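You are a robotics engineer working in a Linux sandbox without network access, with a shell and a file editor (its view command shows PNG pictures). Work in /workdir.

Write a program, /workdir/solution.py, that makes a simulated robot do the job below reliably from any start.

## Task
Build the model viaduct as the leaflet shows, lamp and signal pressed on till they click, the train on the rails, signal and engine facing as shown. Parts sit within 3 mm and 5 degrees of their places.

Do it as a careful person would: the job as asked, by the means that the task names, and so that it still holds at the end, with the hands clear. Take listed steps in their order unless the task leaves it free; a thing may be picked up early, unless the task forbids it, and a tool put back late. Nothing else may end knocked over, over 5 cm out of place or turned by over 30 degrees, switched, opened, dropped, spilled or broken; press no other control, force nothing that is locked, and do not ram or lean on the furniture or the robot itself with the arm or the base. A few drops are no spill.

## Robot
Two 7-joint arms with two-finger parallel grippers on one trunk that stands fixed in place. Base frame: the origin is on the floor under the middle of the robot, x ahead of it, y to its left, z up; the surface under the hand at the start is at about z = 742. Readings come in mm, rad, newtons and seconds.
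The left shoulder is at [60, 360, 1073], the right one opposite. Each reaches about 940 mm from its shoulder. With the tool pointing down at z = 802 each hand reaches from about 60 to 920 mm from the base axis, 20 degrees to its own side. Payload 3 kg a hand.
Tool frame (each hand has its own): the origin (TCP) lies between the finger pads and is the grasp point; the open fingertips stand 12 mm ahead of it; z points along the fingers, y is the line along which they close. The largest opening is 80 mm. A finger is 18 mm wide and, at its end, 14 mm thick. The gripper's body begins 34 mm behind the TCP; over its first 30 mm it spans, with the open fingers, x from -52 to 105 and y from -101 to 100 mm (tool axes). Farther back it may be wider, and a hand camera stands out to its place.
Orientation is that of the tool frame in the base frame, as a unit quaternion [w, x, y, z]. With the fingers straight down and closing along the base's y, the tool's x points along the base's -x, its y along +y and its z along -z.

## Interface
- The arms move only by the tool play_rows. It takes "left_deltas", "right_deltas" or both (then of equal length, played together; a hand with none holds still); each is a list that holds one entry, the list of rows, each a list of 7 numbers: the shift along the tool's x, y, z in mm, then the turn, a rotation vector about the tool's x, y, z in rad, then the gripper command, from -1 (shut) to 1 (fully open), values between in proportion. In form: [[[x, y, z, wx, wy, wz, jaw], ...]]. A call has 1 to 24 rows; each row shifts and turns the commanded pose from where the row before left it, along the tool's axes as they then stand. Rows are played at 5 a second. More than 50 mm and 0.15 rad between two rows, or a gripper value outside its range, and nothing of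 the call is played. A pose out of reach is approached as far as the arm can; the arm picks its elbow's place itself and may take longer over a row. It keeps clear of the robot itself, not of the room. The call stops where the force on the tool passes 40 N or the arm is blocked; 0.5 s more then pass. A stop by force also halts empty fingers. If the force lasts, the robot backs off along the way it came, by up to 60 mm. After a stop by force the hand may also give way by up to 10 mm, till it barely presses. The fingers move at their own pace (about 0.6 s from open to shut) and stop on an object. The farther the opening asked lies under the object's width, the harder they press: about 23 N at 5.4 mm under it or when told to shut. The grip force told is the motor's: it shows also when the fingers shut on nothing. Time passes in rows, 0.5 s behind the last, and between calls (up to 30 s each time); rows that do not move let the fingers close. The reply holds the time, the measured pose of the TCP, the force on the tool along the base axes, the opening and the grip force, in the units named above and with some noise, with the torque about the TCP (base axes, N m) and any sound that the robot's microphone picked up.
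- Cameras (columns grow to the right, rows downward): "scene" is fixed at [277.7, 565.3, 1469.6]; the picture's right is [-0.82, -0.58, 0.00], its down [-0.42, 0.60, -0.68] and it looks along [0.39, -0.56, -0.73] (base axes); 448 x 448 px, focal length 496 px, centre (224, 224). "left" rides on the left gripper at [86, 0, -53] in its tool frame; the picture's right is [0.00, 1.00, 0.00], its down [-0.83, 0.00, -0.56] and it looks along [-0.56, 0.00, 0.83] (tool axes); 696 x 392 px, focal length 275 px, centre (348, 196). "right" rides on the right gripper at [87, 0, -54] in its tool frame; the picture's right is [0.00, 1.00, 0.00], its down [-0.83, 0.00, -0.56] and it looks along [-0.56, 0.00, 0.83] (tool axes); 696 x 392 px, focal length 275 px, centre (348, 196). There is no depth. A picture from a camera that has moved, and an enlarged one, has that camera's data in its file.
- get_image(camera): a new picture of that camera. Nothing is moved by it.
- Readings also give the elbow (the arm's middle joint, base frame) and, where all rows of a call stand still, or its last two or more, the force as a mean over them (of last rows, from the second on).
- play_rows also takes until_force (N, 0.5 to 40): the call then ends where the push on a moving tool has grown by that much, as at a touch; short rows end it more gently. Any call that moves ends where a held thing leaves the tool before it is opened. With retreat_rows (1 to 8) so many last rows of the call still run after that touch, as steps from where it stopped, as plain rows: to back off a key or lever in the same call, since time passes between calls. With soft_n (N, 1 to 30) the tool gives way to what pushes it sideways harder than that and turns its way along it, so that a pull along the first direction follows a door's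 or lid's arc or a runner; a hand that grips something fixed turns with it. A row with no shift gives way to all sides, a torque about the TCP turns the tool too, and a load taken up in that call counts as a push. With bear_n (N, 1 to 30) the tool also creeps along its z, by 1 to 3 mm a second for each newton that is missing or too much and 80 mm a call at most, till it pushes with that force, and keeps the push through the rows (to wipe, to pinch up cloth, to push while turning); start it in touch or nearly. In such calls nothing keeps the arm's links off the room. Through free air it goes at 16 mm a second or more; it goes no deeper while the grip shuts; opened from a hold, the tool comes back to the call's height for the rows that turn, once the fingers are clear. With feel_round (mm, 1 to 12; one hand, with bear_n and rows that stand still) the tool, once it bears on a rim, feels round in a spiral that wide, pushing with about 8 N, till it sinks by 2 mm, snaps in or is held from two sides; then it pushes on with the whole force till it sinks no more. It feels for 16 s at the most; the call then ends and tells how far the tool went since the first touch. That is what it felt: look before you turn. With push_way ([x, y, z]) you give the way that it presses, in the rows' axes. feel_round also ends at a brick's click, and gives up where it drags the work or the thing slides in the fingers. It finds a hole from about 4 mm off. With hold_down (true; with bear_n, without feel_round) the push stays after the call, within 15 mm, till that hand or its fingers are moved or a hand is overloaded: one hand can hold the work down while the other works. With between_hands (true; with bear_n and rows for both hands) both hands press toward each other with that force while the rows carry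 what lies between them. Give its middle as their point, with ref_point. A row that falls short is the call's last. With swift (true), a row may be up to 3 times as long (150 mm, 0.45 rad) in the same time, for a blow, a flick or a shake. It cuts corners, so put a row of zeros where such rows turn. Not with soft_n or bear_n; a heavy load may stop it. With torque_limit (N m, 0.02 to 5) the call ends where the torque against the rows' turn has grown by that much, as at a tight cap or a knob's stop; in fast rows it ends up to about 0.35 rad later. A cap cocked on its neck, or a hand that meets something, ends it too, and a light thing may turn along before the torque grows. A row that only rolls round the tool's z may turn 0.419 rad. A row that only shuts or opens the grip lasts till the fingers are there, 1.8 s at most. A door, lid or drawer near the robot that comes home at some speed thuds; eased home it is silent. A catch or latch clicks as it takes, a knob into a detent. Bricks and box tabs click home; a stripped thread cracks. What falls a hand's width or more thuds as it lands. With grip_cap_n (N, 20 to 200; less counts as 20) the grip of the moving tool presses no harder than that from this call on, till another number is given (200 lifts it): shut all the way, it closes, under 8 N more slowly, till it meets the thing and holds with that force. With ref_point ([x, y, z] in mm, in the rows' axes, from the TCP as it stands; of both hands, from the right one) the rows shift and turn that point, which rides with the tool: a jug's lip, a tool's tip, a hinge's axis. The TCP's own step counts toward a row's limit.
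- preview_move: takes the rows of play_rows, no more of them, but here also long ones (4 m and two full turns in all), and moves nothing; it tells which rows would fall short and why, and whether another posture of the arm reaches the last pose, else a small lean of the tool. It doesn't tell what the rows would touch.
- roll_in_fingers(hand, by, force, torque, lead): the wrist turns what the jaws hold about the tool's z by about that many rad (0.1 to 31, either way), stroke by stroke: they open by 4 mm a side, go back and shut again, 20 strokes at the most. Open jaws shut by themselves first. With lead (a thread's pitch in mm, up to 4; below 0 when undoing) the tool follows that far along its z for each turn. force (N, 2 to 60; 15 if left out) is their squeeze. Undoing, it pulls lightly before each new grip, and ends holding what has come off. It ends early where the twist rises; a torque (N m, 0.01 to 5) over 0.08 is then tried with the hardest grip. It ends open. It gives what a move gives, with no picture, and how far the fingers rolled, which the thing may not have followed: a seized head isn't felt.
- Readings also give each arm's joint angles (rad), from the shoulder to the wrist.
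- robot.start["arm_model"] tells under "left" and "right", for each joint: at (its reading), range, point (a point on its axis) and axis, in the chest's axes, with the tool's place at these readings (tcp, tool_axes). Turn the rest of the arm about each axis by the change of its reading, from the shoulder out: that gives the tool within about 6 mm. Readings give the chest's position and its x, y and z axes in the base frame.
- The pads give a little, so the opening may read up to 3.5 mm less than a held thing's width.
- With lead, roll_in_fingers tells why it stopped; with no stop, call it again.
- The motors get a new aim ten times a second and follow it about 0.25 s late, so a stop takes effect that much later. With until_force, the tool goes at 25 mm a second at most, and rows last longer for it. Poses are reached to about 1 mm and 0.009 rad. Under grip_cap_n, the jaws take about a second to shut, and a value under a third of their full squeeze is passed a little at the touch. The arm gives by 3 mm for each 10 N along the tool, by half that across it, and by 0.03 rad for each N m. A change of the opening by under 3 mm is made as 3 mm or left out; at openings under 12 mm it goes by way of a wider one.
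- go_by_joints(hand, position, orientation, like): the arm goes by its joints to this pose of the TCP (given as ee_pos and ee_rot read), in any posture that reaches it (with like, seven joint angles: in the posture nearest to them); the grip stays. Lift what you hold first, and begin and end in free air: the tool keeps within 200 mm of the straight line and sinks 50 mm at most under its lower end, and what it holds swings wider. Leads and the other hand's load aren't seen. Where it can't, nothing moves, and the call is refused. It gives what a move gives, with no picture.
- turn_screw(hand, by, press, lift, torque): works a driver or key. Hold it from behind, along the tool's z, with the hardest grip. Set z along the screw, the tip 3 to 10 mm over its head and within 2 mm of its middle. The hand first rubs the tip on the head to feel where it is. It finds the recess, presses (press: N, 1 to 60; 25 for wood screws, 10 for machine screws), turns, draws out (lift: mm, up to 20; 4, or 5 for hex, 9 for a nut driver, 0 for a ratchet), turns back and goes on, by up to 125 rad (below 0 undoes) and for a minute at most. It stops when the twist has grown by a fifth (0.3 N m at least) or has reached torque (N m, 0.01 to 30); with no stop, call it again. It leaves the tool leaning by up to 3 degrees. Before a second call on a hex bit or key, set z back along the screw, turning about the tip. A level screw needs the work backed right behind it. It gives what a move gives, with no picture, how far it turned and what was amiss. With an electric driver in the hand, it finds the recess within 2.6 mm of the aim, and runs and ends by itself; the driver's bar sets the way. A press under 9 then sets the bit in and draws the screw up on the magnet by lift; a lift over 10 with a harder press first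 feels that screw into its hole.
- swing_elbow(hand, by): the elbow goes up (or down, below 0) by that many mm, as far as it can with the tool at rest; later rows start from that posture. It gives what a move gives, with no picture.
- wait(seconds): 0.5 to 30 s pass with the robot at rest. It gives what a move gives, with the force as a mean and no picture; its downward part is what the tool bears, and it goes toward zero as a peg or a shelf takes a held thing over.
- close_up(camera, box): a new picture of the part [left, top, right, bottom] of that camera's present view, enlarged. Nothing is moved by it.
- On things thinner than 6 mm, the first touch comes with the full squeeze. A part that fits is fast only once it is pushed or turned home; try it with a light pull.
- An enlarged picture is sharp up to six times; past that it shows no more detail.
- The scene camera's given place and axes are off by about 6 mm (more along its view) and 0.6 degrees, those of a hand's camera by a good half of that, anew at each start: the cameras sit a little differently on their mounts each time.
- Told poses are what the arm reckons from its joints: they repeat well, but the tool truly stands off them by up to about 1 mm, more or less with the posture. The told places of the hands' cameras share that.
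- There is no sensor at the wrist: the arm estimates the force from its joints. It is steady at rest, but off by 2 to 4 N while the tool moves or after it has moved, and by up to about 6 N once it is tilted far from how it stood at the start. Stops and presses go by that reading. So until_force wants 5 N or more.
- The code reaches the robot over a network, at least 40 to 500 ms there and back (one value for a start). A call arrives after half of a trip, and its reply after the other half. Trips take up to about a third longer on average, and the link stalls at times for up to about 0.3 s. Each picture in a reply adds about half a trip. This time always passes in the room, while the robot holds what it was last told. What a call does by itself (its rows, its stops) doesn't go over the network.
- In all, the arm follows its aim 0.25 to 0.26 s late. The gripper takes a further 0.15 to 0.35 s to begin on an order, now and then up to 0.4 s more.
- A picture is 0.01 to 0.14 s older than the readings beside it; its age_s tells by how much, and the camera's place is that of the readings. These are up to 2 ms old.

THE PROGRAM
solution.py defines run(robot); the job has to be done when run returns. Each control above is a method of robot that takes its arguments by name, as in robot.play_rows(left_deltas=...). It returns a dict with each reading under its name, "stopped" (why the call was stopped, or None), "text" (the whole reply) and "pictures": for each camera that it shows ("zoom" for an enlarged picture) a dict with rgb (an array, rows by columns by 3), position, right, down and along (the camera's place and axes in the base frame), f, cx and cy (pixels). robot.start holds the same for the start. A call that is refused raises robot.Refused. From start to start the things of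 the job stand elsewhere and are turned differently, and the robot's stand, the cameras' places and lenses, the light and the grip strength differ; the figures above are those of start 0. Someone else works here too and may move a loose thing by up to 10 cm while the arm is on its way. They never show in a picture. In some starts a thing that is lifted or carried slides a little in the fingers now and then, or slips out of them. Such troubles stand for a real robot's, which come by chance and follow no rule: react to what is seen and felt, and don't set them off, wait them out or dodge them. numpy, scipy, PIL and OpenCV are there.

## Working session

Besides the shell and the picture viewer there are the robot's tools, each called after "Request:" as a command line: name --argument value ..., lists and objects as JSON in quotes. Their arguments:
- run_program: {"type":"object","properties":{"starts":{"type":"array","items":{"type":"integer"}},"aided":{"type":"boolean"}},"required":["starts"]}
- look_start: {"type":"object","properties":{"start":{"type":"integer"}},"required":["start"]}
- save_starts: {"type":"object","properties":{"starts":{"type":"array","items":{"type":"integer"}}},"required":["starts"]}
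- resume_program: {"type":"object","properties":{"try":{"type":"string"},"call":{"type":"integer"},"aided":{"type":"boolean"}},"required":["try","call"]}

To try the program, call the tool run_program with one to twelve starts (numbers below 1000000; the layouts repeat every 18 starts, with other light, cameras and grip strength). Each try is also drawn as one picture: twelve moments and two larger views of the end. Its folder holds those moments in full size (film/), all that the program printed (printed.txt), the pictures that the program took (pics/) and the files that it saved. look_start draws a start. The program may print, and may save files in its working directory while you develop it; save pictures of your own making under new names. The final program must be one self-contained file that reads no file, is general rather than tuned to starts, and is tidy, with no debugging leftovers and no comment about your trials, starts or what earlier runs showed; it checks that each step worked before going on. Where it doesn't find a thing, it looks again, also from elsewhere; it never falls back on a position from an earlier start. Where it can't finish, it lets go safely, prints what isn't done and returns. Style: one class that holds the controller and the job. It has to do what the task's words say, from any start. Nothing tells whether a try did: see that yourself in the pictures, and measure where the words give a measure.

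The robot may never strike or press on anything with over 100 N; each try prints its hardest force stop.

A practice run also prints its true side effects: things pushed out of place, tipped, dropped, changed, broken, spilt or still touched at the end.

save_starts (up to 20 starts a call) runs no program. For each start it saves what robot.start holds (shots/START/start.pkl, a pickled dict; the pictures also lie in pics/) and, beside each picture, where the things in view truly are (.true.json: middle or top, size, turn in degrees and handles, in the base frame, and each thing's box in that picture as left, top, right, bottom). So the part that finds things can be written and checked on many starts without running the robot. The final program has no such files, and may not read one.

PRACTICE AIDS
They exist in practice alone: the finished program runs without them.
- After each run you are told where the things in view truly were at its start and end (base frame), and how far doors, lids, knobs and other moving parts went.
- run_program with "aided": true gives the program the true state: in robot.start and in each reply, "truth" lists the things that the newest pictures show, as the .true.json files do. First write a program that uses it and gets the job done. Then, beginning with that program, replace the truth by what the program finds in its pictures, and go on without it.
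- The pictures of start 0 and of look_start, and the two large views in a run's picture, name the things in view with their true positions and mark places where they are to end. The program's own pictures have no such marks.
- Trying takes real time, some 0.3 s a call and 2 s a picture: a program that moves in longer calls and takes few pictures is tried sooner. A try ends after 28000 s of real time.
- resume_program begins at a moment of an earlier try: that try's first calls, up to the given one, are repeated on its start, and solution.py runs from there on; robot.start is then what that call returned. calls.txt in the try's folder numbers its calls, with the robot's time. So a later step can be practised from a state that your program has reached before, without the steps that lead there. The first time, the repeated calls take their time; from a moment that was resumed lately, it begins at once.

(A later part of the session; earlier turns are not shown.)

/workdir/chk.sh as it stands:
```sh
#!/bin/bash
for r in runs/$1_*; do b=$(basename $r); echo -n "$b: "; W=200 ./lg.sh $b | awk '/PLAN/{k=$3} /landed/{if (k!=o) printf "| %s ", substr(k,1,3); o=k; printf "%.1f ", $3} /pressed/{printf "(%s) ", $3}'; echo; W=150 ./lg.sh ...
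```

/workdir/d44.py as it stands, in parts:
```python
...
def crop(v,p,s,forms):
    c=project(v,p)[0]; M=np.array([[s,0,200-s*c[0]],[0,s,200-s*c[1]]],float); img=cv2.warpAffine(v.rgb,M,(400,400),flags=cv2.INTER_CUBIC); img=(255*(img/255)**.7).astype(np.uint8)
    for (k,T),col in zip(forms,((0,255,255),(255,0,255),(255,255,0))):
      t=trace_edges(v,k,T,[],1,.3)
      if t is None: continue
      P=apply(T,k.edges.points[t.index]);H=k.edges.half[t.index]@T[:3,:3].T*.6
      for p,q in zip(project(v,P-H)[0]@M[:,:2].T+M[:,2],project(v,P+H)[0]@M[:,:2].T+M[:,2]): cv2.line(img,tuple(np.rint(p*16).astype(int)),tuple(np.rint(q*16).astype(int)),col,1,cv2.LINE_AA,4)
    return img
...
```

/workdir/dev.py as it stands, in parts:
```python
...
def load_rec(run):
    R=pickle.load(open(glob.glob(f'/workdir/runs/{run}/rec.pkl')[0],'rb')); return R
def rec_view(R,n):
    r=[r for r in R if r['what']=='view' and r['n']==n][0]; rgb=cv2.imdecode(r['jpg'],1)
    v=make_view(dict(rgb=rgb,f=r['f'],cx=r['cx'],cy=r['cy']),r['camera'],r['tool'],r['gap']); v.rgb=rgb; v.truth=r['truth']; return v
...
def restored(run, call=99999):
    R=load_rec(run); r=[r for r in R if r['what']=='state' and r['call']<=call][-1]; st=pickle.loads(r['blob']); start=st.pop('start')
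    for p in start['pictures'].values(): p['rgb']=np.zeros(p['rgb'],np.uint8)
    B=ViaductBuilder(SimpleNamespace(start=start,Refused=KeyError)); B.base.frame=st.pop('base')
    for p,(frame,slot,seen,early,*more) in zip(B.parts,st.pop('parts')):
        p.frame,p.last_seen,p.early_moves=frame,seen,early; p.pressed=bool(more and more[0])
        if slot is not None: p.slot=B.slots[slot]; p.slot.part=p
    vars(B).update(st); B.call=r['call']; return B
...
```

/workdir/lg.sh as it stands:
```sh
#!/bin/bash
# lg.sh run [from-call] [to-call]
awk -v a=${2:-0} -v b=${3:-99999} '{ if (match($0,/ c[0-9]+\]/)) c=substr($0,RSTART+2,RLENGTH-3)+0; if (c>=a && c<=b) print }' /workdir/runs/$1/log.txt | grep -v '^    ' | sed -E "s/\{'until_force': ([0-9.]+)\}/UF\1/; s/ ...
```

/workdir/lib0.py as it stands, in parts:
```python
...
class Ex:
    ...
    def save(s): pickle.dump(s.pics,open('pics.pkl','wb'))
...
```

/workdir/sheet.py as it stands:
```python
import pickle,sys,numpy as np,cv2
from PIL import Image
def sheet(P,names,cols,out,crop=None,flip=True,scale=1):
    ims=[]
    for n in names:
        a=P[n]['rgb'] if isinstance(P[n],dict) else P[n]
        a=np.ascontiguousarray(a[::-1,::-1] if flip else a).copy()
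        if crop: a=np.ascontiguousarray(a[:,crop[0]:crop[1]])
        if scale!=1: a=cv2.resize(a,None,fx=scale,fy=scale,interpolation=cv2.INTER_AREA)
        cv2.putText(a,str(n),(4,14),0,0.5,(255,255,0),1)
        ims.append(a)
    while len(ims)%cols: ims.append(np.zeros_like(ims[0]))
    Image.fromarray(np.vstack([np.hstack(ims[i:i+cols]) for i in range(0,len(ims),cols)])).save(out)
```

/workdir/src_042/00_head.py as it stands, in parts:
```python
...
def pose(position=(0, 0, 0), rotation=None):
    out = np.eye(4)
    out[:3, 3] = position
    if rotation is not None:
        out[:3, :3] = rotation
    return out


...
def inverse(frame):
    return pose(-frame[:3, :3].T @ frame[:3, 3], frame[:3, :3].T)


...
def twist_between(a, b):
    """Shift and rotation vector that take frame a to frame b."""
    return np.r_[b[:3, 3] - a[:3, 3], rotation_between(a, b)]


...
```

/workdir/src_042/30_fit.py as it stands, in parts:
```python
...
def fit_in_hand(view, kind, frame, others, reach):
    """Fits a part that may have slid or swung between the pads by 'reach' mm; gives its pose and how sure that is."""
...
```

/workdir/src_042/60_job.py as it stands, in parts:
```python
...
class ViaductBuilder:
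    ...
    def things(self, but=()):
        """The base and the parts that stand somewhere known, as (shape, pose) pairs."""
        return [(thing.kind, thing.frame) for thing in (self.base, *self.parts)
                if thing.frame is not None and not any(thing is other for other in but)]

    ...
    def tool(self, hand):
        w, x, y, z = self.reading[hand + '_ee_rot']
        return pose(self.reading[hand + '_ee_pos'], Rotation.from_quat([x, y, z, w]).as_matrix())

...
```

Request:
run_program --starts '[94,95,96,97,98,99,100]'

```text
start 94: the program ran to its end; ended at 1305 s after 592 calls; force stops 0; side effects: none; picture: runs/042_start94/film.png
truly, at the start (base frame, mm): scenic river base middle [640.0, 75.0, 750.0], turned 93.0 degrees; tall brick abutment middle [773.0, 371.0, 789.0], turned -140.0 degrees; brick pier middle [743.0, 238.0, 771.0], turned 174.0 degrees; long brick parapet middle [530.0, -180.0, 751.0], turned -98.0 degrees; tall brick abutment middle [608.0, 458.0, 789.0], turned 85.0 degrees; brick pier middle [688.0, 369.0, 771.0], turned -44.0 degrees; long brick parapet middle [648.0, -170.0, 751.0], turned -86.0 degrees; brick arch middle [508.0, 410.0, 762.0], turned -87.0 degrees; brick arch middle [509.0, 302.0, 762.0], turned 106.0 degrees; brick arch middle [601.0, 365.0, 762.0], turned -79.0 degrees; viaduct deck middle [521.0, 83.0, 753.0], turned -91.0 degrees; railway track middle [471.0, -167.0, 748.0], turned -89.0 degrees; model steam engine middle [590.0, -294.0, 762.0], turned -4.0 degrees; model coal wagon middle [689.0, -261.0, 756.0], turned 83.0 degrees; model lineside hut middle [686.0, 287.0, 757.0], turned 19.0 degrees; model lamp post middle [773.0, 46.0, 750.0], turned 180.0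 degrees
truly, at the end (base frame, mm): scenic river base middle [641.0, 75.0, 750.0], turned 93.0 degrees; tall brick abutment middle [636.0, 180.0, 799.0], turned 93.0 degrees; brick pier middle [639.0, 110.0, 781.0], turned 93.0 degrees; long brick parapet middle [664.0, 77.0, 860.0], turned -87.0 degrees; tall brick abutment middle [646.0, -31.0, 799.0], turned -87.0 degrees; brick pier middle [643.0, 40.0, 781.0], turned -87.0 degrees; long brick parapet middle [620.0, 75.0, 860.0], turned -87.0 degrees; brick arch middle [638.0, 145.0, 826.0], turned 93.0 degrees; brick arch middle [645.0, 5.0, 826.0], turned 93.0 degrees; brick arch middle [641.0, 75.0, 826.0], turned 93.0 degrees; viaduct deck middle [642.0, 76.0, 852.0], turned 93.0 degrees; railway track middle [642.0, 76.0, 858.0], turned -87.0 degrees; model steam engine middle [640.0, 110.0, 881.0], turned 93.0 degrees; model coal wagon middle [644.0, 38.0, 875.0], turned 92.0 degrees; model lineside hut middle [688.0, 7.0, 767.0], turned -88.0 degrees; model lamp post middle [625.0, -28.0, 881.0], turned -88.0 degrees

start 95: the program ran to its end; ended at 1041 s after 498 calls; force stops 0; side effects: none; picture: runs/042_start95/film.png
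truly, at the start (base frame, mm): scenic river base middle [643.0, -15.0, 750.0], turned -90.0 degrees; tall brick abutment middle [787.0, 289.0, 789.0], turned -161.0 degrees; brick pier middle [695.0, 187.0, 771.0], turned 177.0 degrees; long brick parapet middle [556.0, -229.0, 751.0], turned -91.0 degrees; tall brick abutment middle [626.0, 187.0, 789.0], turned -111.0 degrees; brick pier middle [753.0, 180.0, 771.0], turned -168.0 degrees; long brick parapet middle [728.0, -360.0, 751.0], turned -12.0 degrees; brick arch middle [472.0, 310.0, 761.0], turned -32.0 degrees; brick arch middle [458.0, 180.0, 761.0], turned -33.0 degrees; brick arch middle [576.0, 298.0, 762.0], turned -91.0 degrees; viaduct deck middle [535.0, 0.0, 753.0], turned -87.0 degrees; railway track middle [474.0, -259.0, 748.0], turned -109.0 degrees; model steam engine middle [721.0, -209.0, 762.0], turned -152.0 degrees; model coal wagon middle [708.0, -271.0, 756.0], turned 157.0 degrees; model lineside hut middle [563.0, 207.0, 757.0], turned -157.0 degrees; model lamp post middle [780.0, -281.0, 748.0], turned 52.0 degrees
truly, at the end (base frame, mm): scenic river base middle [643.0, -15.0, 750.0], turned -90.0 degrees; tall brick abutment middle [643.0, 91.0, 799.0], turned 90.0 degrees; brick pier middle [643.0, -50.0, 781.0], turned -90.0 degrees; long brick parapet middle [664.0, -15.0, 860.0], turned -91.0 degrees; tall brick abutment middle [643.0, -121.0, 799.0], turned -90.0 degrees; brick pier middle [643.0, 20.0, 781.0], turned 90.0 degrees; long brick parapet middle [621.0, -15.0, 860.0], turned 90.0 degrees; brick arch middle [643.0, 55.0, 826.0], turned -90.0 degrees; brick arch middle [644.0, -15.0, 826.0], turned -90.0 degrees; brick arch middle [643.0, -86.0, 826.0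], turned 90.0 degrees; viaduct deck middle [643.0, -15.0, 852.0], turned -90.0 degrees; railway track middle [643.0, -15.0, 858.0], turned -90.0 degrees; model steam engine middle [643.0, -50.0, 881.0], turned -90.0 degrees; model coal wagon middle [643.0, 20.0, 875.0], turned -90.0 degrees; model lineside hut middle [599.0, 55.0, 767.0], turned 90.0 degrees; model lamp post middle [665.0, 88.0, 881.0], turned 89.0 degrees

start 96: the program ran to its end; ended at 1124 s after 535 calls; force stops 0; side effects: none; picture: runs/042_start96/film.png
truly, at the start (base frame, mm): scenic river base middle [707.0, -87.0, 750.0], turned -86.0 degrees; tall brick abutment middle [778.0, 295.0, 789.0], turned -142.0 degrees; brick pier middle [714.0, 271.0, 771.0], turned 13.0 degrees; long brick parapet middle [599.0, -364.0, 751.0], turned 84.0 degrees; tall brick abutment middle [764.0, 191.0, 789.0], turned -121.0 degrees; brick pier middle [682.0, 148.0, 771.0], turned -84.0 degrees; long brick parapet middle [727.0, -268.0, 751.0], turned -171.0 degrees; brick arch middle [512.0, 195.0, 761.0], turned -167.0 degrees; brick arch middle [514.0, 110.0, 762.0], turned 99.0 degrees; brick arch middle [666.0, 203.0, 762.0], turned -177.0 degrees; viaduct deck middle [527.0, -78.0, 752.0], turned -60.0 degrees; railway track middle [515.0, -389.0, 748.0], turned 64.0 degrees; model steam engine middle [810.0, -347.0, 762.0], turned 41.0 degrees; model coal wagon middle [539.0, -242.0, 756.0], turned 81.0 degrees; model lineside hut middle [526.0, 261.0, 757.0], turned 153.0 degrees; model lamp post middle [720.0, -353.0, 748.0], turned -58.0 degrees
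truly, at the end (base frame, mm): scenic river base middle [707.0, -87.0, 750.0], turned -86.0 degrees; tall brick abutment middle [714.0, -192.0, 799.0], turned -86.0 degrees; brick pier middle [705.0, -52.0, 781.0], turned 94.0 degrees; long brick parapet middle [729.0, -86.0, 860.0], turned -86.0 degrees; tall brick abutment middle [700.0, 19.0, 799.0], turned 94.0 degrees; brick pier middle [709.0, -121.0, 781.0], turned 94.0 degrees; long brick parapet middle [685.0, -89.0, 860.0], turned 94.0 degrees; brick arch middle [703.0, -17.0, 826.0], turned 94.0 degrees; brick arch middle [711.0, -157.0, 826.0], turned -86.0 degrees; brick arch middle [707.0, -86.0, 826.0], turned 94.0 degrees; viaduct deck middle [707.0, -87.0, 852.0], turned -86.0 degrees; railway track middle [707.0, -87.0, 858.0], turned 94.0 degrees; model steam engine middle [709.0, -122.0, 881.0], turned -86.0 degrees; model coal wagon middle [705.0, -50.0, 875.0], turned 93.0 degrees; model lineside hut middle [659.0, -19.0, 767.0], turned -86.0 degrees; model lamp post middle [722.0, 17.0, 881.0], turned 93.0 degrees

start 97: the program ran to its end; ended at 1318 s after 588 calls; force stops 0; side effects: none; picture: runs/042_start97/film.png
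truly, at the start (base frame, mm): scenic river base middle [735.0, 39.0, 750.0], turned -94.0 degrees; tall brick abutment middle [719.0, 403.0, 789.0], turned 2.0 degrees; brick pier middle [843.0, 328.0, 771.0], turned -101.0 degrees; long brick parapet middle [641.0, -234.0, 751.0], turned 89.0 degrees; tall brick abutment middle [834.0, 251.0, 789.0], turned -141.0 degrees; brick pier middle [756.0, 288.0, 771.0], turned -160.0 degrees; long brick parapet middle [676.0, -221.0, 751.0], turned -91.0 degrees; brick arch middle [579.0, 305.0, 762.0], turned 47.0 degrees; brick arch middle [577.0, 223.0, 761.0], turned 16.0 degrees; brick arch middle [680.0, 284.0, 762.0], turned -53.0 degrees; viaduct deck middle [613.0, 35.0, 753.0], turned -90.0 degrees; railway track middle [603.0, -225.0, 748.0], turned -91.0 degrees; model steam engine middle [754.0, -231.0, 762.0], turned 127.0 degrees; model coal wagon middle [740.0, -145.0, 756.0], turned -178.0 degrees; model lineside hut middle [839.0, -90.0, 757.0], turned -64.0 degrees; model lamp post middle [838.0, -328.0, 748.0], turned 146.0 degrees
truly, at the end (base frame, mm): scenic river base middle [736.0, 39.0, 750.0], turned -94.0 degrees; tall brick abutment middle [744.0, 145.0, 799.0], turned 86.0 degrees; brick pier middle [733.0, 5.0, 781.0], turned 86.0 degrees; long brick parapet middle [757.0, 39.0, 860.0], turned 85.0 degrees; tall brick abutment middle [728.0, -66.0, 799.0], turned -94.0 degrees; brick pier middle [739.0, 74.0, 781.0], turned 86.0 degrees; long brick parapet middle [714.0, 43.0, 860.0], turned -95.0 degrees; brick arch middle [741.0, 110.0, 826.0], turned -94.0 degrees; brick arch middle [736.0, 40.0, 826.0], turned 86.0 degrees; brick arch middle [730.0, -30.0, 826.0], turned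 -94.0 degrees; viaduct deck middle [735.0, 41.0, 852.0], turned -94.0 degrees; railway track middle [735.0, 40.0, 858.0], turned -95.0 degrees; model steam engine middle [733.0, 5.0, 881.0], turned -95.0 degrees; model coal wagon middle [738.0, 76.0, 875.0], turned 86.0 degrees; model lineside hut middle [697.0, 112.0, 767.0], turned -95.0 degrees; model lamp post middle [765.0, 142.0, 881.0], turned 85.0 degrees

start 98: the program ran to its end; ended at 4788 s after 1238 calls; force stops 0; side effects: via arch0 on the floor; picture: runs/042_start98/film.png
truly, at the start (base frame, mm): scenic river base middle [687.0, -72.0, 750.0], turned -88.0 degrees; tall brick abutment middle [826.0, 270.0, 789.0], turned -125.0 degrees; brick pier middle [784.0, 175.0, 771.0], turned -43.0 degrees; long brick parapet middle [692.0, -307.0, 751.0], turned -112.0 degrees; tall brick abutment middle [697.0, 125.0, 789.0], turned 70.0 degrees; brick pier middle [746.0, 247.0, 771.0], turned 59.0 degrees; long brick parapet middle [853.0, -358.0, 751.0], turned -178.0 degrees; brick arch middle [574.0, 259.0, 762.0], turned -84.0 degrees; brick arch middle [516.0, 165.0, 761.0], turned 147.0 degrees; brick arch middle [655.0, 220.0, 762.0], turned -44.0 degrees; viaduct deck middle [572.0, -105.0, 753.0], turned 88.0 degrees; railway track middle [525.0, -355.0, 748.0], turned -113.0 degrees; model steam engine middle [802.0, -70.0, 762.0], turned 8.0 degrees; model coal wagon middle [770.0, -273.0, 756.0], turned 35.0 degrees; model lineside hut middle [635.0, 124.0, 757.0], turned 29.0 degrees; model lamp post middle [777.0, -406.0, 748.0], turned -75.0 degrees
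truly, at the end (base frame, mm): scenic river base middle [687.0, -72.0, 750.0], turned -88.0 degrees; tall brick abutment middle [685.0, 34.0, 799.0], turned 91.0 degrees; brick pier middle [687.0, -37.0, 781.0], turned -89.0 degrees; long brick parapet middle [692.0, -307.0, 751.0], turned -112.0 degrees; tall brick abutment middle [690.0, -178.0, 799.0], turned -88.0 degrees; brick pier middle [688.0, -107.0, 781.0], turned -88.0 degrees; long brick parapet middle [853.0, -358.0, 751.0], turned -178.0 degrees; brick arch middle [70.0, 467.0, 20.0], turned -43.0 degrees; brick arch middle [686.0, -2.0, 826.0], turned -88.0 degrees; brick arch middle [655.0, 220.0, 762.0], turned -44.0 degrees; viaduct deck middle [405.0, -150.0, 751.0], turned -90.0 degrees; railway track middle [525.0, -355.0, 748.0], turned -113.0 degrees; model steam engine middle [802.0, -70.0, 762.0], turned 8.0 degrees; model coal wagon middle [770.0, -273.0, 756.0], turned 35.0 degrees; model lineside hut middle [642.0, -4.0, 767.0], turned -88.0 degrees; model lamp post middle [777.0, -406.0, 748.0], turned -75.0 degrees
Gave up: the arch is nowhere to be seen. Not built in: arch, arch, deck, track, parapet, parapet, lamp, signal, wagon, engine.

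start 99: the program ran to its end; ended at 1302 s after 594 calls; force stops 0; side effects: none; picture: runs/042_start99/film.png
truly, at the start (base frame, mm): scenic river base middle [743.0, -65.0, 750.0], turned -90.0 degrees; tall brick abutment middle [885.0, 247.0, 789.0], turned 54.0 degrees; brick pier middle [768.0, 134.0, 771.0], turned -102.0 degrees; long brick parapet middle [674.0, -361.0, 751.0], turned 93.0 degrees; tall brick abutment middle [742.0, 210.0, 789.0], turned -154.0 degrees; brick pier middle [819.0, 213.0, 771.0], turned 159.0 degrees; long brick parapet middle [786.0, -406.0, 751.0], turned -173.0 degrees; brick arch middle [571.0, 251.0, 761.0], turned -9.0 degrees; brick arch middle [651.0, 156.0, 762.0], turned -31.0 degrees; brick arch middle [714.0, 294.0, 762.0], turned -169.0 degrees; viaduct deck middle [632.0, -43.0, 753.0], turned -93.0 degrees; railway track middle [618.0, -307.0, 748.0], turned -83.0 degrees; model steam engine middle [850.0, -169.0, 762.0], turned 113.0 degrees; model coal wagon middle [809.0, -256.0, 756.0], turned 173.0 degrees; model lineside hut middle [563.0, 105.0, 757.0], turned -111.0 degrees; model lamp post middle [734.0, -248.0, 748.0], turned -62.0 degrees
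truly, at the end (base frame, mm): scenic river base middle [743.0, -65.0, 750.0], turned -90.0 degrees; tall brick abutment middle [743.0, -171.0, 799.0], turned -90.0 degrees; brick pier middle [743.0, -100.0, 781.0], turned -90.0 degrees; long brick parapet middle [721.0, -66.0, 860.0], turned -91.0 degrees; tall brick abutment middle [744.0, 41.0, 799.0], turned 90.0 degrees; brick pier middle [744.0, -30.0, 781.0], turned 90.0 degrees; long brick parapet middle [765.0, -67.0, 860.0], turned -90.0 degrees; brick arch middle [743.0, -136.0, 826.0], turned -90.0 degrees; brick arch middle [744.0, 4.0, 826.0], turned 90.0 degrees; brick arch middle [744.0, -65.0, 826.0], turned 90.0 degrees; viaduct deck middle [743.0, -66.0, 852.0], turned -90.0 degrees; railway track middle [743.0, -66.0, 858.0], turned -90.0 degrees; model steam engine middle [743.0, -102.0, 881.0], turned -90.0 degrees; model coal wagon middle [744.0, -32.0, 875.0], turned 90.0 degrees; model lineside hut middle [699.0, 5.0, 767.0], turned -90.0 degrees; model lamp post middle [765.0, 37.0, 881.0], turned 90.0 degrees

start 100: the program ran to its end; ended at 1318 s after 506 calls; force stops 0; side effects: none; picture: runs/042_start100/film.png
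truly, at the start (base frame, mm): scenic river base middle [787.0, -58.0, 750.0], turned 83.0 degrees; tall brick abutment middle [913.0, 295.0, 788.0], turned -153.0 degrees; brick pier middle [842.0, 252.0, 771.0], turned 14.0 degrees; long brick parapet middle [673.0, -385.0, 751.0], turned 93.0 degrees; tall brick abutment middle [789.0, 137.0, 789.0], turned 111.0 degrees; brick pier middle [753.0, 207.0, 771.0], turned -23.0 degrees; long brick parapet middle [700.0, -330.0, 751.0], turned -90.0 degrees; brick arch middle [560.0, 204.0, 761.0], turned 179.0 degrees; brick arch middle [705.0, 138.0, 762.0], turned -166.0 degrees; brick arch middle [741.0, 281.0, 762.0], turned 159.0 degrees; viaduct deck middle [632.0, -50.0, 753.0], turned -85.0 degrees; railway track middle [617.0, -326.0, 748.0], turned -87.0 degrees; model steam engine middle [830.0, -344.0, 762.0], turned 115.0 degrees; model coal wagon middle [760.0, -324.0, 756.0], turned 123.0 degrees; model lineside hut middle [659.0, 230.0, 757.0], turned 93.0 degrees; model lamp post middle [796.0, -260.0, 748.0], turned 90.0 degrees
truly, at the end (base frame, mm): scenic river base middle [787.0, -58.0, 750.0], turned 83.0 degrees; tall brick abutment middle [775.0, -163.0, 799.0], turned -97.0 degrees; brick pier middle [783.0, -93.0, 781.0], turned 83.0 degrees; long brick parapet middle [809.0, -60.0, 860.0], turned -96.0 degrees; tall brick abutment middle [800.0, 47.0, 799.0], turned 83.0 degrees; brick pier middle [791.0, -23.0, 781.0], turned -97.0 degrees; long brick parapet middle [766.0, -55.0, 860.0], turned 84.0 degrees; brick arch middle [779.0, -128.0, 826.0], turned -97.0 degrees; brick arch middle [795.0, 11.0, 826.0], turned -96.0 degrees; brick arch middle [787.0, -58.0, 826.0],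 turned -97.0 degrees; viaduct deck middle [788.0, -58.0, 852.0], turned 84.0 degrees; railway track middle [788.0, -58.0, 858.0], turned 84.0 degrees; model steam engine middle [792.0, -23.0, 881.0], turned 84.0 degrees; model coal wagon middle [784.0, -94.0, 875.0], turned 84.0 degrees; model lineside hut middle [822.0, -133.0, 767.0], turned -97.0 degrees; model lamp post middle [755.0, -157.0, 881.0], turned -97.0 degrees
```

```bash
cd /workdir; ./chk.sh 042 | cut -c1-330 | head -70; W=170 ./lg.sh 042_start98 | grep -E "PLAN|MISHAP" | head -24
```

```text
042_start100: | abu 0.6 1.1 | pie 1.3 0.7 | hut 0.1 | arc -0.4 0.1 -0.2 | dec -0.5 | tra -0.7 0.5 -1.1 | par -1.6 0.7 -1.9 -0.4 1.3 -0.6 | lam 1.6 (True) | sig 2.2 (True) | wag 0.5 | eng 0.3 
042_start94: | abu 1.4 1.2 | pie 0.5 -0.1 | hut 1.5 | arc 0.3 0.2 -0.2 | dec -0.0 | tra 0.8 2.2 0.8 | par -1.0 2.9 -0.9 5.7 6.1 1.3 4.1 1.4 3.9 1.1 | lam 1.1 (True) | sig 0.5 (True) | wag -1.2 | eng -0.7 
[c254] MISHAP the deck slipped out of the fingers
[c354] MISHAP the parapet slipped out of the fingers
[c468] MISHAP the fingers met something on their way to the signal
[c486] closely signal [401.7 -3. 769.6] 4 [0.0, 0.61] <405.1,-2.7,741.9 yaw0.8 tilt0.2>
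[c542] MISHAP the engine slipped out of the fingers
[c588] closely wagon [644.2 37.9 875.6] 4 [0.0, 0.56, 0.44] <643.9,39.6,862.5 yaw92.6 tilt0.7>
042_start95: | abu -0.1 0.5 | pie -0.5 0.5 | hut 0.6 | arc -0.6 0.7 -0.8 | dec -0.6 | tra -0.5 0.7 -0.8 | par -0.3 2.4 -0.3 1.3 3.9 1.2 | lam 0.0 (True) | sig 2.3 (True) | wag 0.4 | eng -0.2 
042_start96: | abu 0.0 0.6 | pie -0.2 0.1 | hut 0.0 | arc -0.2 -0.9 0.1 | dec -0.2 | tra -1.1 1.5 -0.9 | par -1.0 1.8 -1.0 1.9 3.8 1.6 | lam -0.4 (True) | sig 2.3 (True) | wag 0.8 | eng -0.2 
[c131] MISHAP the pier slipped out of the fingers
[c150] closely pier [671.2 170.4 763.1] 4 [0.0, 0.49] <679.9,159.1,744.3 yaw96.3 tilt22.7>
042_start97: | abu -0.3 0.7 | pie 1.0 -0.2 | hut 0.5 | arc -0.3 -0.1 -0.1 | dec -0.1 | tra -0.1 2.6 -0.2 | par 0.6 3.3 0.5 0.6 3.5 0.4 | lam 0.1 (True) | sig 0.9 (True) | wag 1.3 | eng -1.3 
[c55] closely wagon [ 741.2 -146.3 755.5] 4 [0.0, 0.55] <740.7,-146.4,744.2 yaw1.6 tilt1.5>
[c476] closely track [735.9 40.4 858.4] 4 [0.0, 0.8] <735.1,39.9,853.5 yaw-94.4 tilt0.6>
[c510] MISHAP the wagon is not where it was
[c536] closely wagon [428.3 14.2 755.1] 4 [0.0, 0.54] <428.3,12.7,741.3 yaw-0.9 tilt3.2>
042_start98: | abu 0.5 0.4 | pie -0.4 -0.1 | hut -0.8 | arc -0.7 -0.2 
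[c59] closely wagon [ 769.7 -273.1 755.4] 4 [0.0, 0.57] <768.3,-272.1,745.5 yaw34.7 tilt2.9>
[c239] MISHAP the arch does not sit right
[c250] closely arch [ 691.5 -141.9 826.6] 4 [0.0, 0.0, 0.07] <691.0,-83.1,847.1 yaw122.8 tilt87.7>
[c267] closely arch [693.3 -28.8 864.6] 4 [0.0, 0.14] <686.2,-1.3,844.0 yaw91.4 tilt1.2>
[c311] closely arch [674. 5.8 865.9] 4 [0.0, 0.18] <685.8,16.2,834.7 yaw-86.9 tilt43.5>
[c320] closely arch [648.9 222.3 776.6] 4 [0.0, 0.08] <647.6,208.4,777.2 yaw-50.8 tilt90.3>
[c320] MISHAP the arch is nowhere to be seen
[c344] closely arch [699.7 -33.4 880.6] 4 [0.0, 0.14] <687.7,-11.1,846.2 yaw92.4 tilt3.0>
[c354] closely arch [ 691.5 -141.9 826.6] 4 [0.0, 0.0, 0.08] <689.9,-94.1,773.5 yaw105.9 tilt87.6>
[c407] closely arch [713.7 -0.2 880.5] 4 [0.0, 0.18] <686.0,-18.3,822.2 yaw93.5 tilt20.1>
[c407] MISHAP the arch is nowhere to be seen
[c415] closely arch [ 691.5 -141.9 826.6] 4 [0.0, 0.0, 0.05] <691.7,-96.0,867.1 yaw-88.1 tilt136.4>
[c431] closely arch [691. -22.1 866.3] 4 [0.0, 0.16] <701.8,-25.6,822.0 yaw-86.5 tilt21.9>
[c459] MISHAP the arch is nowhere to be seen
[c476] closely arch [ 691.5 -141.9 826.6] 4 [0.0, 0.0, 0.07] <673.5,-84.6,847.1 yaw86.9 tilt88.6>
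[c515] closely arch [985.2 310.2 776.5] 0 [0.0] None
[c515] MISHAP the arch is nowhere to be seen
[c535] closely wagon [ 767.2 -259.4 771.2] 4 [0.0, 0.48] <769.3,-272.4,743.7 yaw34.8 tilt0.8>
[c552] closely arch [ 691.5 -141.9 826.6] 4 [0.0, 0.0, 0.08] <697.1,-88.1,851.8 yaw3.2 tilt88.9>
[c571] closely arch [ 859.3 -313.1 778. ] 4 [0.0, 0.08] <882.3,-349.2,781.0 yaw172.1 tilt93.0>
[c612] closely hut [868.3 339.2 773.3] 4 [0.0, 0.1] <888.8,347.3,755.1 yaw31.3 tilt88.4>
[c621] closely hut [ 499.4 -439.7 773.5] 4 [0.0, 0.16] <499.3,-439.4,785.1 yaw67.9 tilt161.9>
[c631] closely arch [ 852.3 -343.6 792.9] 4 [0.0, 0.09] <869.6,-353.4,802.9 yaw-99.8 tilt112.2>
[c631] MISHAP the hut is nowhere to be seen
[c652] closely hut [640.7 -5.8 773.2] 4 [0.0, 0.72] <641.2,-3.1,753.1 yaw-88.6 tilt0.0>
[c661] closely arch [ 866.3 -243.9 776.5] 4 [0.0, 0.05] <846.8,-240.1,777.5 yaw-114.2 tilt90.5>
[c674] closely arch [ 890.3 -355.3 880.8] 3 [0.0, 0.07] <876.9,-320.9,778.1 yaw160.1 tilt91.1>
[c684] closely engine [ 821.3 -342.9 761.1] 4 [0.0, 0.1] <819.6,-340.9,777.2 yaw-179.5 tilt176.5>
[c694] closely arch [ 691.5 -141.9 826.6] 4 [0.0, 0.0, 0.07] <681.2,-97.8,776.1 yaw141.1 tilt88.5>
[c711] closely arch [663.2 -21.6 863.7] 4 [0.0, 0.14] <661.8,-4.3,821.0 yaw-86.0 tilt90.7>
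[c723] closely engine [802.2 -69.9 761.5] 4 [0.0, 0.51] <802.0,-69.5,743.8 yaw8.1 tilt0.9>
[c760] closely arch [712.5 37.9 880.6] 4 [0.0, 0.14] <681.2,16.7,845.5 yaw90.9 tilt2.2>
[c760] MISHAP the arch is nowhere to be seen
[c793] closely arch [692.3 11.8 866.4] 4 [0.0, 0.11] <685.7,7.0,882.6 yaw-88.6 tilt179.3>
[c803] closely arch [ 691.5 -141.9 826.6] 4 [0.0, 0.0, 0.07] <682.9,-85.0,805.3 yaw-81.0 tilt110.9>
[c848] closely arch [671.9 -50.6 880.4] 4 [0.0, 0.12] <668.0,-18.4,846.0 yaw-11.0 tilt87.6>
[c848] MISHAP the arch is nowhere to be seen
[c878] closely arch [ 691.5 -141.9 826.6] 4 [0.0, 0.0, 0.04] <692.5,-115.7,866.2 yaw89.2 tilt135.1>
[c895] closely arch [683.1 -72.6 792.3] 4 [0.0, 0.14] <681.1,-30.1,837.9 yaw90.6 tilt46.1>
[c923] MISHAP the arch is nowhere to be seen
[c951] closely arch [528.3 458.9 880.4] 4 [0.0, 0.08] <533.8,438.6,777.3 yaw-35.9 tilt89.4>
[c963] closely arch [ 691.5 -141.9 826.6] 4 [0.0, 0.0, 0.1] <686.2,-86.1,845.5 yaw63.4 tilt89.2>
[c982] closely arch [ 534.1 -314.7 792.3] 4 [0.0, 0.02] <482.2,-247.1,780.9 yaw-0.2 tilt178.2>
[c1002] MISHAP the arch is nowhere to be seen
[c1034] closely arch [496.6 454.1 880.6] 4 [0.0, 0.1] <476.9,366.8,777.8 yaw23.6 tilt89.1>
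[c1046] closely arch [ 691.5 -141.9 826.6] 4 [0.0, 0.0, 0.09] <676.9,-85.4,846.3 yaw91.0 tilt69.4>
[c1084] closely arch [ 969.2 -305.8 792.5] 0 [0.0] None
[c1084] MISHAP the arch is nowhere to be seen
[c1099] closely arch [360.6 369. 776.4] 4 [0.0, 0.1] <356.6,366.9,776.0 yaw-19.4 tilt90.4>
[c1106] closely arch [281. 357.9 776.4] 3 [0.0, 0.06] <299.8,350.8,774.2 yaw173.8 tilt89.6>
[c1116] closely arch [ 691.5 -141.9 826.6] 4 [0.0, 0.0, 0.06] <681.7,-95.5,776.6 yaw135.1 tilt88.5>
[c1128] closely arch [ 866.9 -165.2 776.6] 2 [0.0, 0.05] <857.7,-213.7,784.0 yaw-1.0 tilt178.6>
[c59] PLAN deck right cost 9.98 w 58.20 lean 15 15 from <572.7,-105.2,742.3 yaw88.2 tilt0.3> to <404.0,-150.0,740.0 yaw-90.0 tilt0.0>
[c75] PLAN signal right cost 47.40 w 4.60 lean 15 15 from <796.4,-171.8,750.1 yaw-168.3 tilt95.2> to <413.4,83.1,748.2 yaw41.7 tilt95.2>
[c90] PLAN abutment left cost 0.10 w 13 lean 1 0 from <826.7,269.7,742.7 yaw-125.1 tilt0.6> to slot
[c112] PLAN abutment right cost 1.14 w 13 lean 15 15 from <697.3,126.7,742.8 yaw69.7 tilt0.8> to slot
[c134] PLAN pier left cost 0.10 w 44 lean 0 0 from <785.7,175.1,742.0 yaw137.5 tilt0.3> to slot
[c157] PLAN pier left cost 0.10 w 44 lean 1 0 from <748.2,247.1,742.2 yaw59.2 tilt0.5> to slot
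[c175] PLAN hut left cost 3.09 w 30 lean 15 15 from <635.9,124.9,741.9 yaw27.6 tilt0.5> to slot
[c194] PLAN arch right cost 0.10 w 36 lean 2 0 from <518.0,166.1,740.0 yaw147.3 tilt1.7> to slot
[c216] PLAN arch left cost 0.90 w 36 lean 0 0 from <575.9,259.9,741.6 yaw95.4 tilt0.2> to slot
[c239] MISHAP the arch does not sit right
[c320] MISHAP the arch is nowhere to be seen
[c407] MISHAP the arch is nowhere to be seen
[c459] MISHAP the arch is nowhere to be seen
[c515] MISHAP the arch is nowhere to be seen
[c631] MISHAP the hut is nowhere to be seen
[c760] MISHAP the arch is nowhere to be seen
[c848] MISHAP the arch is nowhere to be seen
[c923] MISHAP the arch is nowhere to be seen
[c1002] MISHAP the arch is nowhere to be seen
[c1084] MISHAP the arch is nowhere to be seen
[c1164] MISHAP the arch is nowhere to be seen
[c1235] MISHAP the arch is nowhere to be seen
```

```bash
cd /workdir; W=260 ./lg.sh 042_start98 216 243; grep -n -E "^ *2(2[0-9]|3[0-9])" runs/042_start98/calls.txt | cut -c1-220 | head -24; cat d48.py
```

```text
[c216] built v58 arch 0.87 <685.2,-1.4,807.0 yaw-88.5 tilt0.4> d [ 0.5 0.7 -0.5] [-0.3 -0.2 -0.5]
[c216] state 278
[c216] PLAN arch left cost 0.90 w 36 lean 0 0 from <575.9,259.9,741.6 yaw95.4 tilt0.2> to slot
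[c217] play l 1 t=530 [ 379.5 479.2 1060.3] err [-0.2 -0.3 -0.1] 0.36 F [-0.2, 0.1, 1.4] gap 44.60 el 1366 
[c218] play r 16 t=534 [ 381.2 -480.6 1062.3] err [ 1.2 -0.6 2.3] 0.43 F [0.9, 0.8, -1.8] gap 44.60 el 1346 
[c219] play r 1 t=535 [ 381.2 -480.7 1061.2] err [ 0.7 -0.5 -0.2] 0.16 F [1.5, 0.6, -1.6] gap 44.60 el 1346 
[c220] straighten right None
[c221] play l 14 t=540 [574.8 284.2 822.2] err [1. 0.2 0.7] 0.50 F [-1.4, -0.1, -0.6] gap 44.60 el 1332 
[c222] loose v59 arch 0.99 <574.9,259.1,742.2 yaw95.7 tilt0.3> d [-1.1 -0.9 0.6] [ 0.4 -0.3 0.3]
[c223] play l 4 UF10 t=542 [573.3 283.7 806.5] err [ 1. 0.8 -0.8] 0.57 F [0.2, -0.1, -0.8] gap 44.60 el 1324 
[c224] play l 10 UF7 t=545 [573. 283.6 771. ] err [ 0.6 0.7 -1.3] 0.57 F [-0.1, 0.0, -0.6] gap 44.60 el 1303 
[c225] play l 1 t=546 [573. 283.6 771.1] err [ 0.6 0.7 -1.2] 0.57 F [0.0, 0.3, -0.3] gap 35.90 el 1303 
[c226] play l 5 t=548 [573.2 284. 796.3] err [ 0.6 0.8 -0.5] 0.57 F [-1.3, 0.4, 0.2] gap 35.90 el 1318 
[c227] play l 24 t=554 [533.4 -68.2 787. ] err [ 0.5 0.6 -1.1] 0.51 F [-0.7, 0.1, 0.7] gap 35.90 el 1250 
[c228] play l 9 t=557 [ 633.5 -118.3 896.4] err [ 0.1 0.5 -0.7] 0.45 F [-0.3, 0.2, -0.7] gap 35.90 el 1217 
[c229] load v60 arch 0.66 <633.6,-142.8,867.3 yaw91.8 tilt0.5> d [-0.2 0.3 -0. ] [ 0.3 0.4 -0.2]
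[c229] site v60 asm 0.92 <688.7,-72.7,742.0 yaw-88.7 tilt0.3> d [ 0.2 -0. -0.2] [-0.1 -0.2 -0.1]
[c230] play l 7 t=560 [ 689.5 -118. 889.9] err [-0. 0. -0.] 0.44 F [1.1, -0.3, 0.5] gap 35.90 el 1155 
[c231] play l 5 UF10 t=561 [ 689.7 -117.6 877.3] err [ 0.2 0.5 -0.7] 0.47 F [1.9, 0.1, 0.4] gap 35.90 el 1151 
[c232] load v61 arch 0.66 <689.6,-142.2,848.6 yaw91.1 tilt0.5> d [-0.1 0.1 0. ] [ 0.2 0.3 -0.1]
[c232] site v61 asm 0.89 <688.3,-72.6,742.1 yaw-88.7 tilt0.4> d [ 0.1 0.1 -0.1] [-0.3 -0.1 -0.1]
[c232] miss [0.4 0.8 1.5]
[c233] play l 1 UF10 t=563 [ 689.6 -117. 877.1] err [-0.1 0.5 0.1] 0.17 F [-0.2, -0.1, 0.4] gap 35.90 el 1154 
[c234] play l 24 UF7 t=568 [ 690.1 -117.3 843.6] err [0.4 0.2 0. ] 0.17 F [-1.5, 0.8, -0.2] gap 35.90 el 1138 
[c235] play l 8 UF7 t=570 [ 690.6 -117.9 835.3] err [ 0.9 -0.4 2.3] 0.19 F [-2.0, 0.5, 4.1] gap 35.90 el 1130 
[c235] landed -0.22
[c236] load v62 arch 0.73 <690.6,-142.9,806.5 yaw91.5 tilt0.4> d [ 0.1 0.1 -0. ] [ 0.1 -0. 0.1]
[c237] play l 1 t=572 [ 690.9 -117.7 835. ] err [ 1.2 -0.2 2. ] 0.39 F [-1.6, 1.1, 4.6] gap 44.90 el 1130 
[c238] play l 7 t=574 [ 689.8 -118.3 878.5] err [-0.1 -0.7 -0.6] 0.19 F [0.0, -0.6, -1.3] gap 44.90 el 1153 
[c239] built v63 arch 0.19 <688.6,-138.0,806.8 yaw89.0 tilt2.8> d [-0.6 3.1 0.2] [ 2.6 1.7 -2.3]
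[c239] MISHAP the arch does not sit right
[c240] play l 7 t=577 [ 689.7 -118.2 923.7] err [ 0.1 -0.3 -0.2] 0.19 F [1.5, -0.4, -1.4] gap 44.90 el 1169 
[c240] state 278
[c241] play l 18 t=581 [ 377.7 478.1 1061.4] err [-2.3 -1.9 1.4] 0.16 F [-1.1, -1.0, -0.2] gap 44.90 el 1373 
[c242] play r 13 t=585 [ 679.5 -141.9 954.5] err [ 0.8 -0. 0.8] 0.11 F [0.7, 0.2, -1.7] gap 44.60 el 1300 
220:220 537.0 s go_by_joints
221:221 540.5 s play_rows
222:222 540.7 s close_up
223:223 542.3 s play_rows
224:224 544.9 s play_rows
225:225 546.5 s play_rows
226:226 548.2 s play_rows
227:227 554.4 s play_rows
228:228 556.9 s play_rows
229:229 557.0 s close_up
230:230 559.5 s play_rows
231:231 561.1 s play_rows
232:232 561.3 s close_up
233:233 562.6 s play_rows
234:234 568.0 s play_rows
235:235 570.3 s play_rows
236:236 570.4 s close_up
237:237 572.3 s play_rows
238:238 574.4 s play_rows
239:239 574.5 s close_up
from dev import *
R=load_rec(sys.argv[1]); ims={str(n):rec_view(R,int(n)).rgb for n in sys.argv[2:]}
sheet(ims,list(ims),2,'v/fit.png')
```

```bash
cd /workdir; python d48.py 042_start98 61 62 63 64; W=260 ./lg.sh 042_start98 240 252; cat runs/042_start98/printed.txt | head
```

```text
[c240] play l 7 t=577 [ 689.7 -118.2 923.7] err [ 0.1 -0.3 -0.2] 0.19 F [1.5, -0.4, -1.4] gap 44.90 el 1169 
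[c240] state 278
[c241] play l 18 t=581 [ 377.7 478.1 1061.4] err [-2.3 -1.9 1.4] 0.16 F [-1.1, -1.0, -0.2] gap 44.90 el 1373 
[c242] play r 13 t=585 [ 679.5 -141.9 954.5] err [ 0.8 -0. 0.8] 0.11 F [0.7, 0.2, -1.7] gap 44.60 el 1300 
[c244] play r 12 t=588 [ 690.8 -143.7 954.8] err [-0.1 -0.2 0.5] 0.16 F [-0.1, 1.0, -1.0] gap 44.60 el 1285 
[c246] play r 21 t=594 [ 690.9 -140.7 953.7] err [-0.1 -0.3 -0.6] 0.28 F [-0.1, -1.0, -1.4] gap 44.60 el 1310 
[c248] play r 24 t=600 [ 678.3 -140.7 953.1] err [0.4 0.6 0.2] 0.24 F [0.5, 1.5, -2.3] gap 44.60 el 1336 
[c249] play r 21 t=605 [ 666.7 -141.3 952.4] err [0.1 0.7 0.6] 0.35 F [-0.5, 1.0, -1.7] gap 44.60 el 1340 
[c250] built v64 arch 0.08 <687.9,-140.8,806.0 yaw-88.2 tilt3.0> d [-1.8 0.4 -0.3] [3. 0.5 0.3]
[c250] closely arch [ 691.5 -141.9 826.6] 4 [0.0, 0.0, 0.07] <691.0,-83.1,847.1 yaw122.8 tilt87.7>
[c251] play r 24 t=641 [ 632.6 -141.4 1001.7] err [-0.1 0.5 -0.5] 0.31 F [0.6, 0.0, -0.9] gap 44.60 el 1332 
[c252] play r 2 t=642 [ 631.1 -141.9 1005.6] err [ 0.5 -0. 0.4] 0.05 F [-0.3, -0.1, -2.7] gap 44.60 el 1336 
Gave up: the arch is nowhere to be seen. Not built in: arch, arch, deck, track, parapet, parapet, lamp, signal, wagon, engine.
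```

View /workdir/v/fit.png

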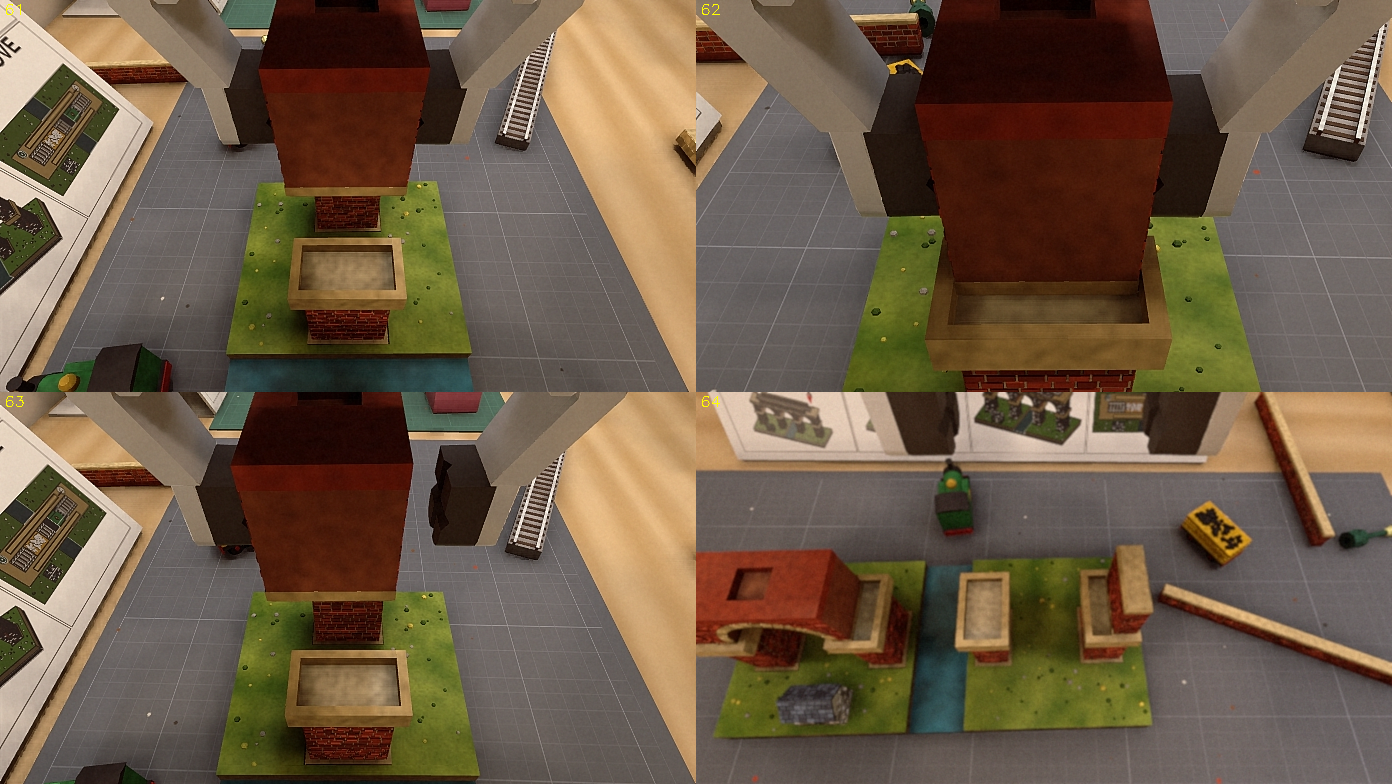

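```bash
cd /workdir; grep -c "does not sit right" runs/0[2-4]*/log.txt | grep -v ":0"; python - <<'EOF'
from dev import *
R=load_rec('042_start98'); v=rec_view(R,63); w=rec_view(R,62); B=restored('042_start98',216); k=B.kit['arch']
held=[r for r in R if r['what']=='load' and r['n']==62][0]['frame']; off=inverse(w.tool)@held
print('offset',off.round(2))
for side in (0,-2,-4.5,2,4.5):
  for reach in (0,2.5,7):
    f,s=fit_in_hand(v,k,v.tool@pose(side*Y)@off,B.things(),reach); print(side,reach,round(s,2),twist_between(off,inverse(v.tool)@f).round(3))
a=Image.fromarray(v.rgb).rotate(180).crop((150,0,550,230)).resize((1400,805),Image.BICUBIC).point(lambda x:int(255*(x/255)**.55)); a.save('v/fit.png')
EOF
```

```text
runs/021_start37/log.txt:1
runs/021_start43/log.txt:1
runs/021_start47/log.txt:2
runs/021_start53/log.txt:2
runs/030_start30/log.txt:2
runs/035_start64/log.txt:1
runs/039_start82/log.txt:1
runs/042_start98/log.txt:1
offset [[  1.     0.    -0.01 -23.92]
 [  0.    -1.     0.01  -0.45]
 [ -0.01  -0.01  -1.    28.82]
 [  0.     0.     0.     1.  ]]
0 0 0.19 [ 0.21 -0.07  0.   -0.    0.01 -0.  ]
0 2.5 0.24 [ 0.61  0.01 -0.85  0.   -0.01 -0.  ]
0 7 0.23 [ 0.6  -0.02 -0.85  0.   -0.01 -0.  ]
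-2 0 0.24 [ 0.17 -2.29  0.07 -0.    0.01 -0.  ]
-2 2.5 0.21 [ 0.33 -2.18 -0.32 -0.    0.   -0.  ]
-2 7 0.22 [ 0.64 -2.16 -0.94 -0.   -0.01 -0.  ]
-4.5 0 0.23 [ 0.2  -4.16  0.01 -0.    0.01  0.  ]
-4.5 2.5 0.21 [-0.25 -4.3   0.84  0.    0.01  0.  ]
-4.5 7 0.21 [-0.25 -4.29  0.88  0.    0.01  0.  ]
2 0 0.13 [ 0.18  2.03  0.    0.    0.   -0.  ]
2 2.5 0.19 [ 0.66  2.07 -0.92  0.   -0.01  0.  ]
2 7 0.3 [ 8.11  1.98 -3.76 -0.    0.03 -0.  ]
4.5 0 0.63 [0.04 4.3  0.06 0.   0.   0.  ]
4.5 2.5 0.6 [-0.18  4.29 -0.15  0.   -0.01  0.  ]
4.5 7 0.64 [-0.1   4.29 -0.02  0.   -0.    0.  ]
```

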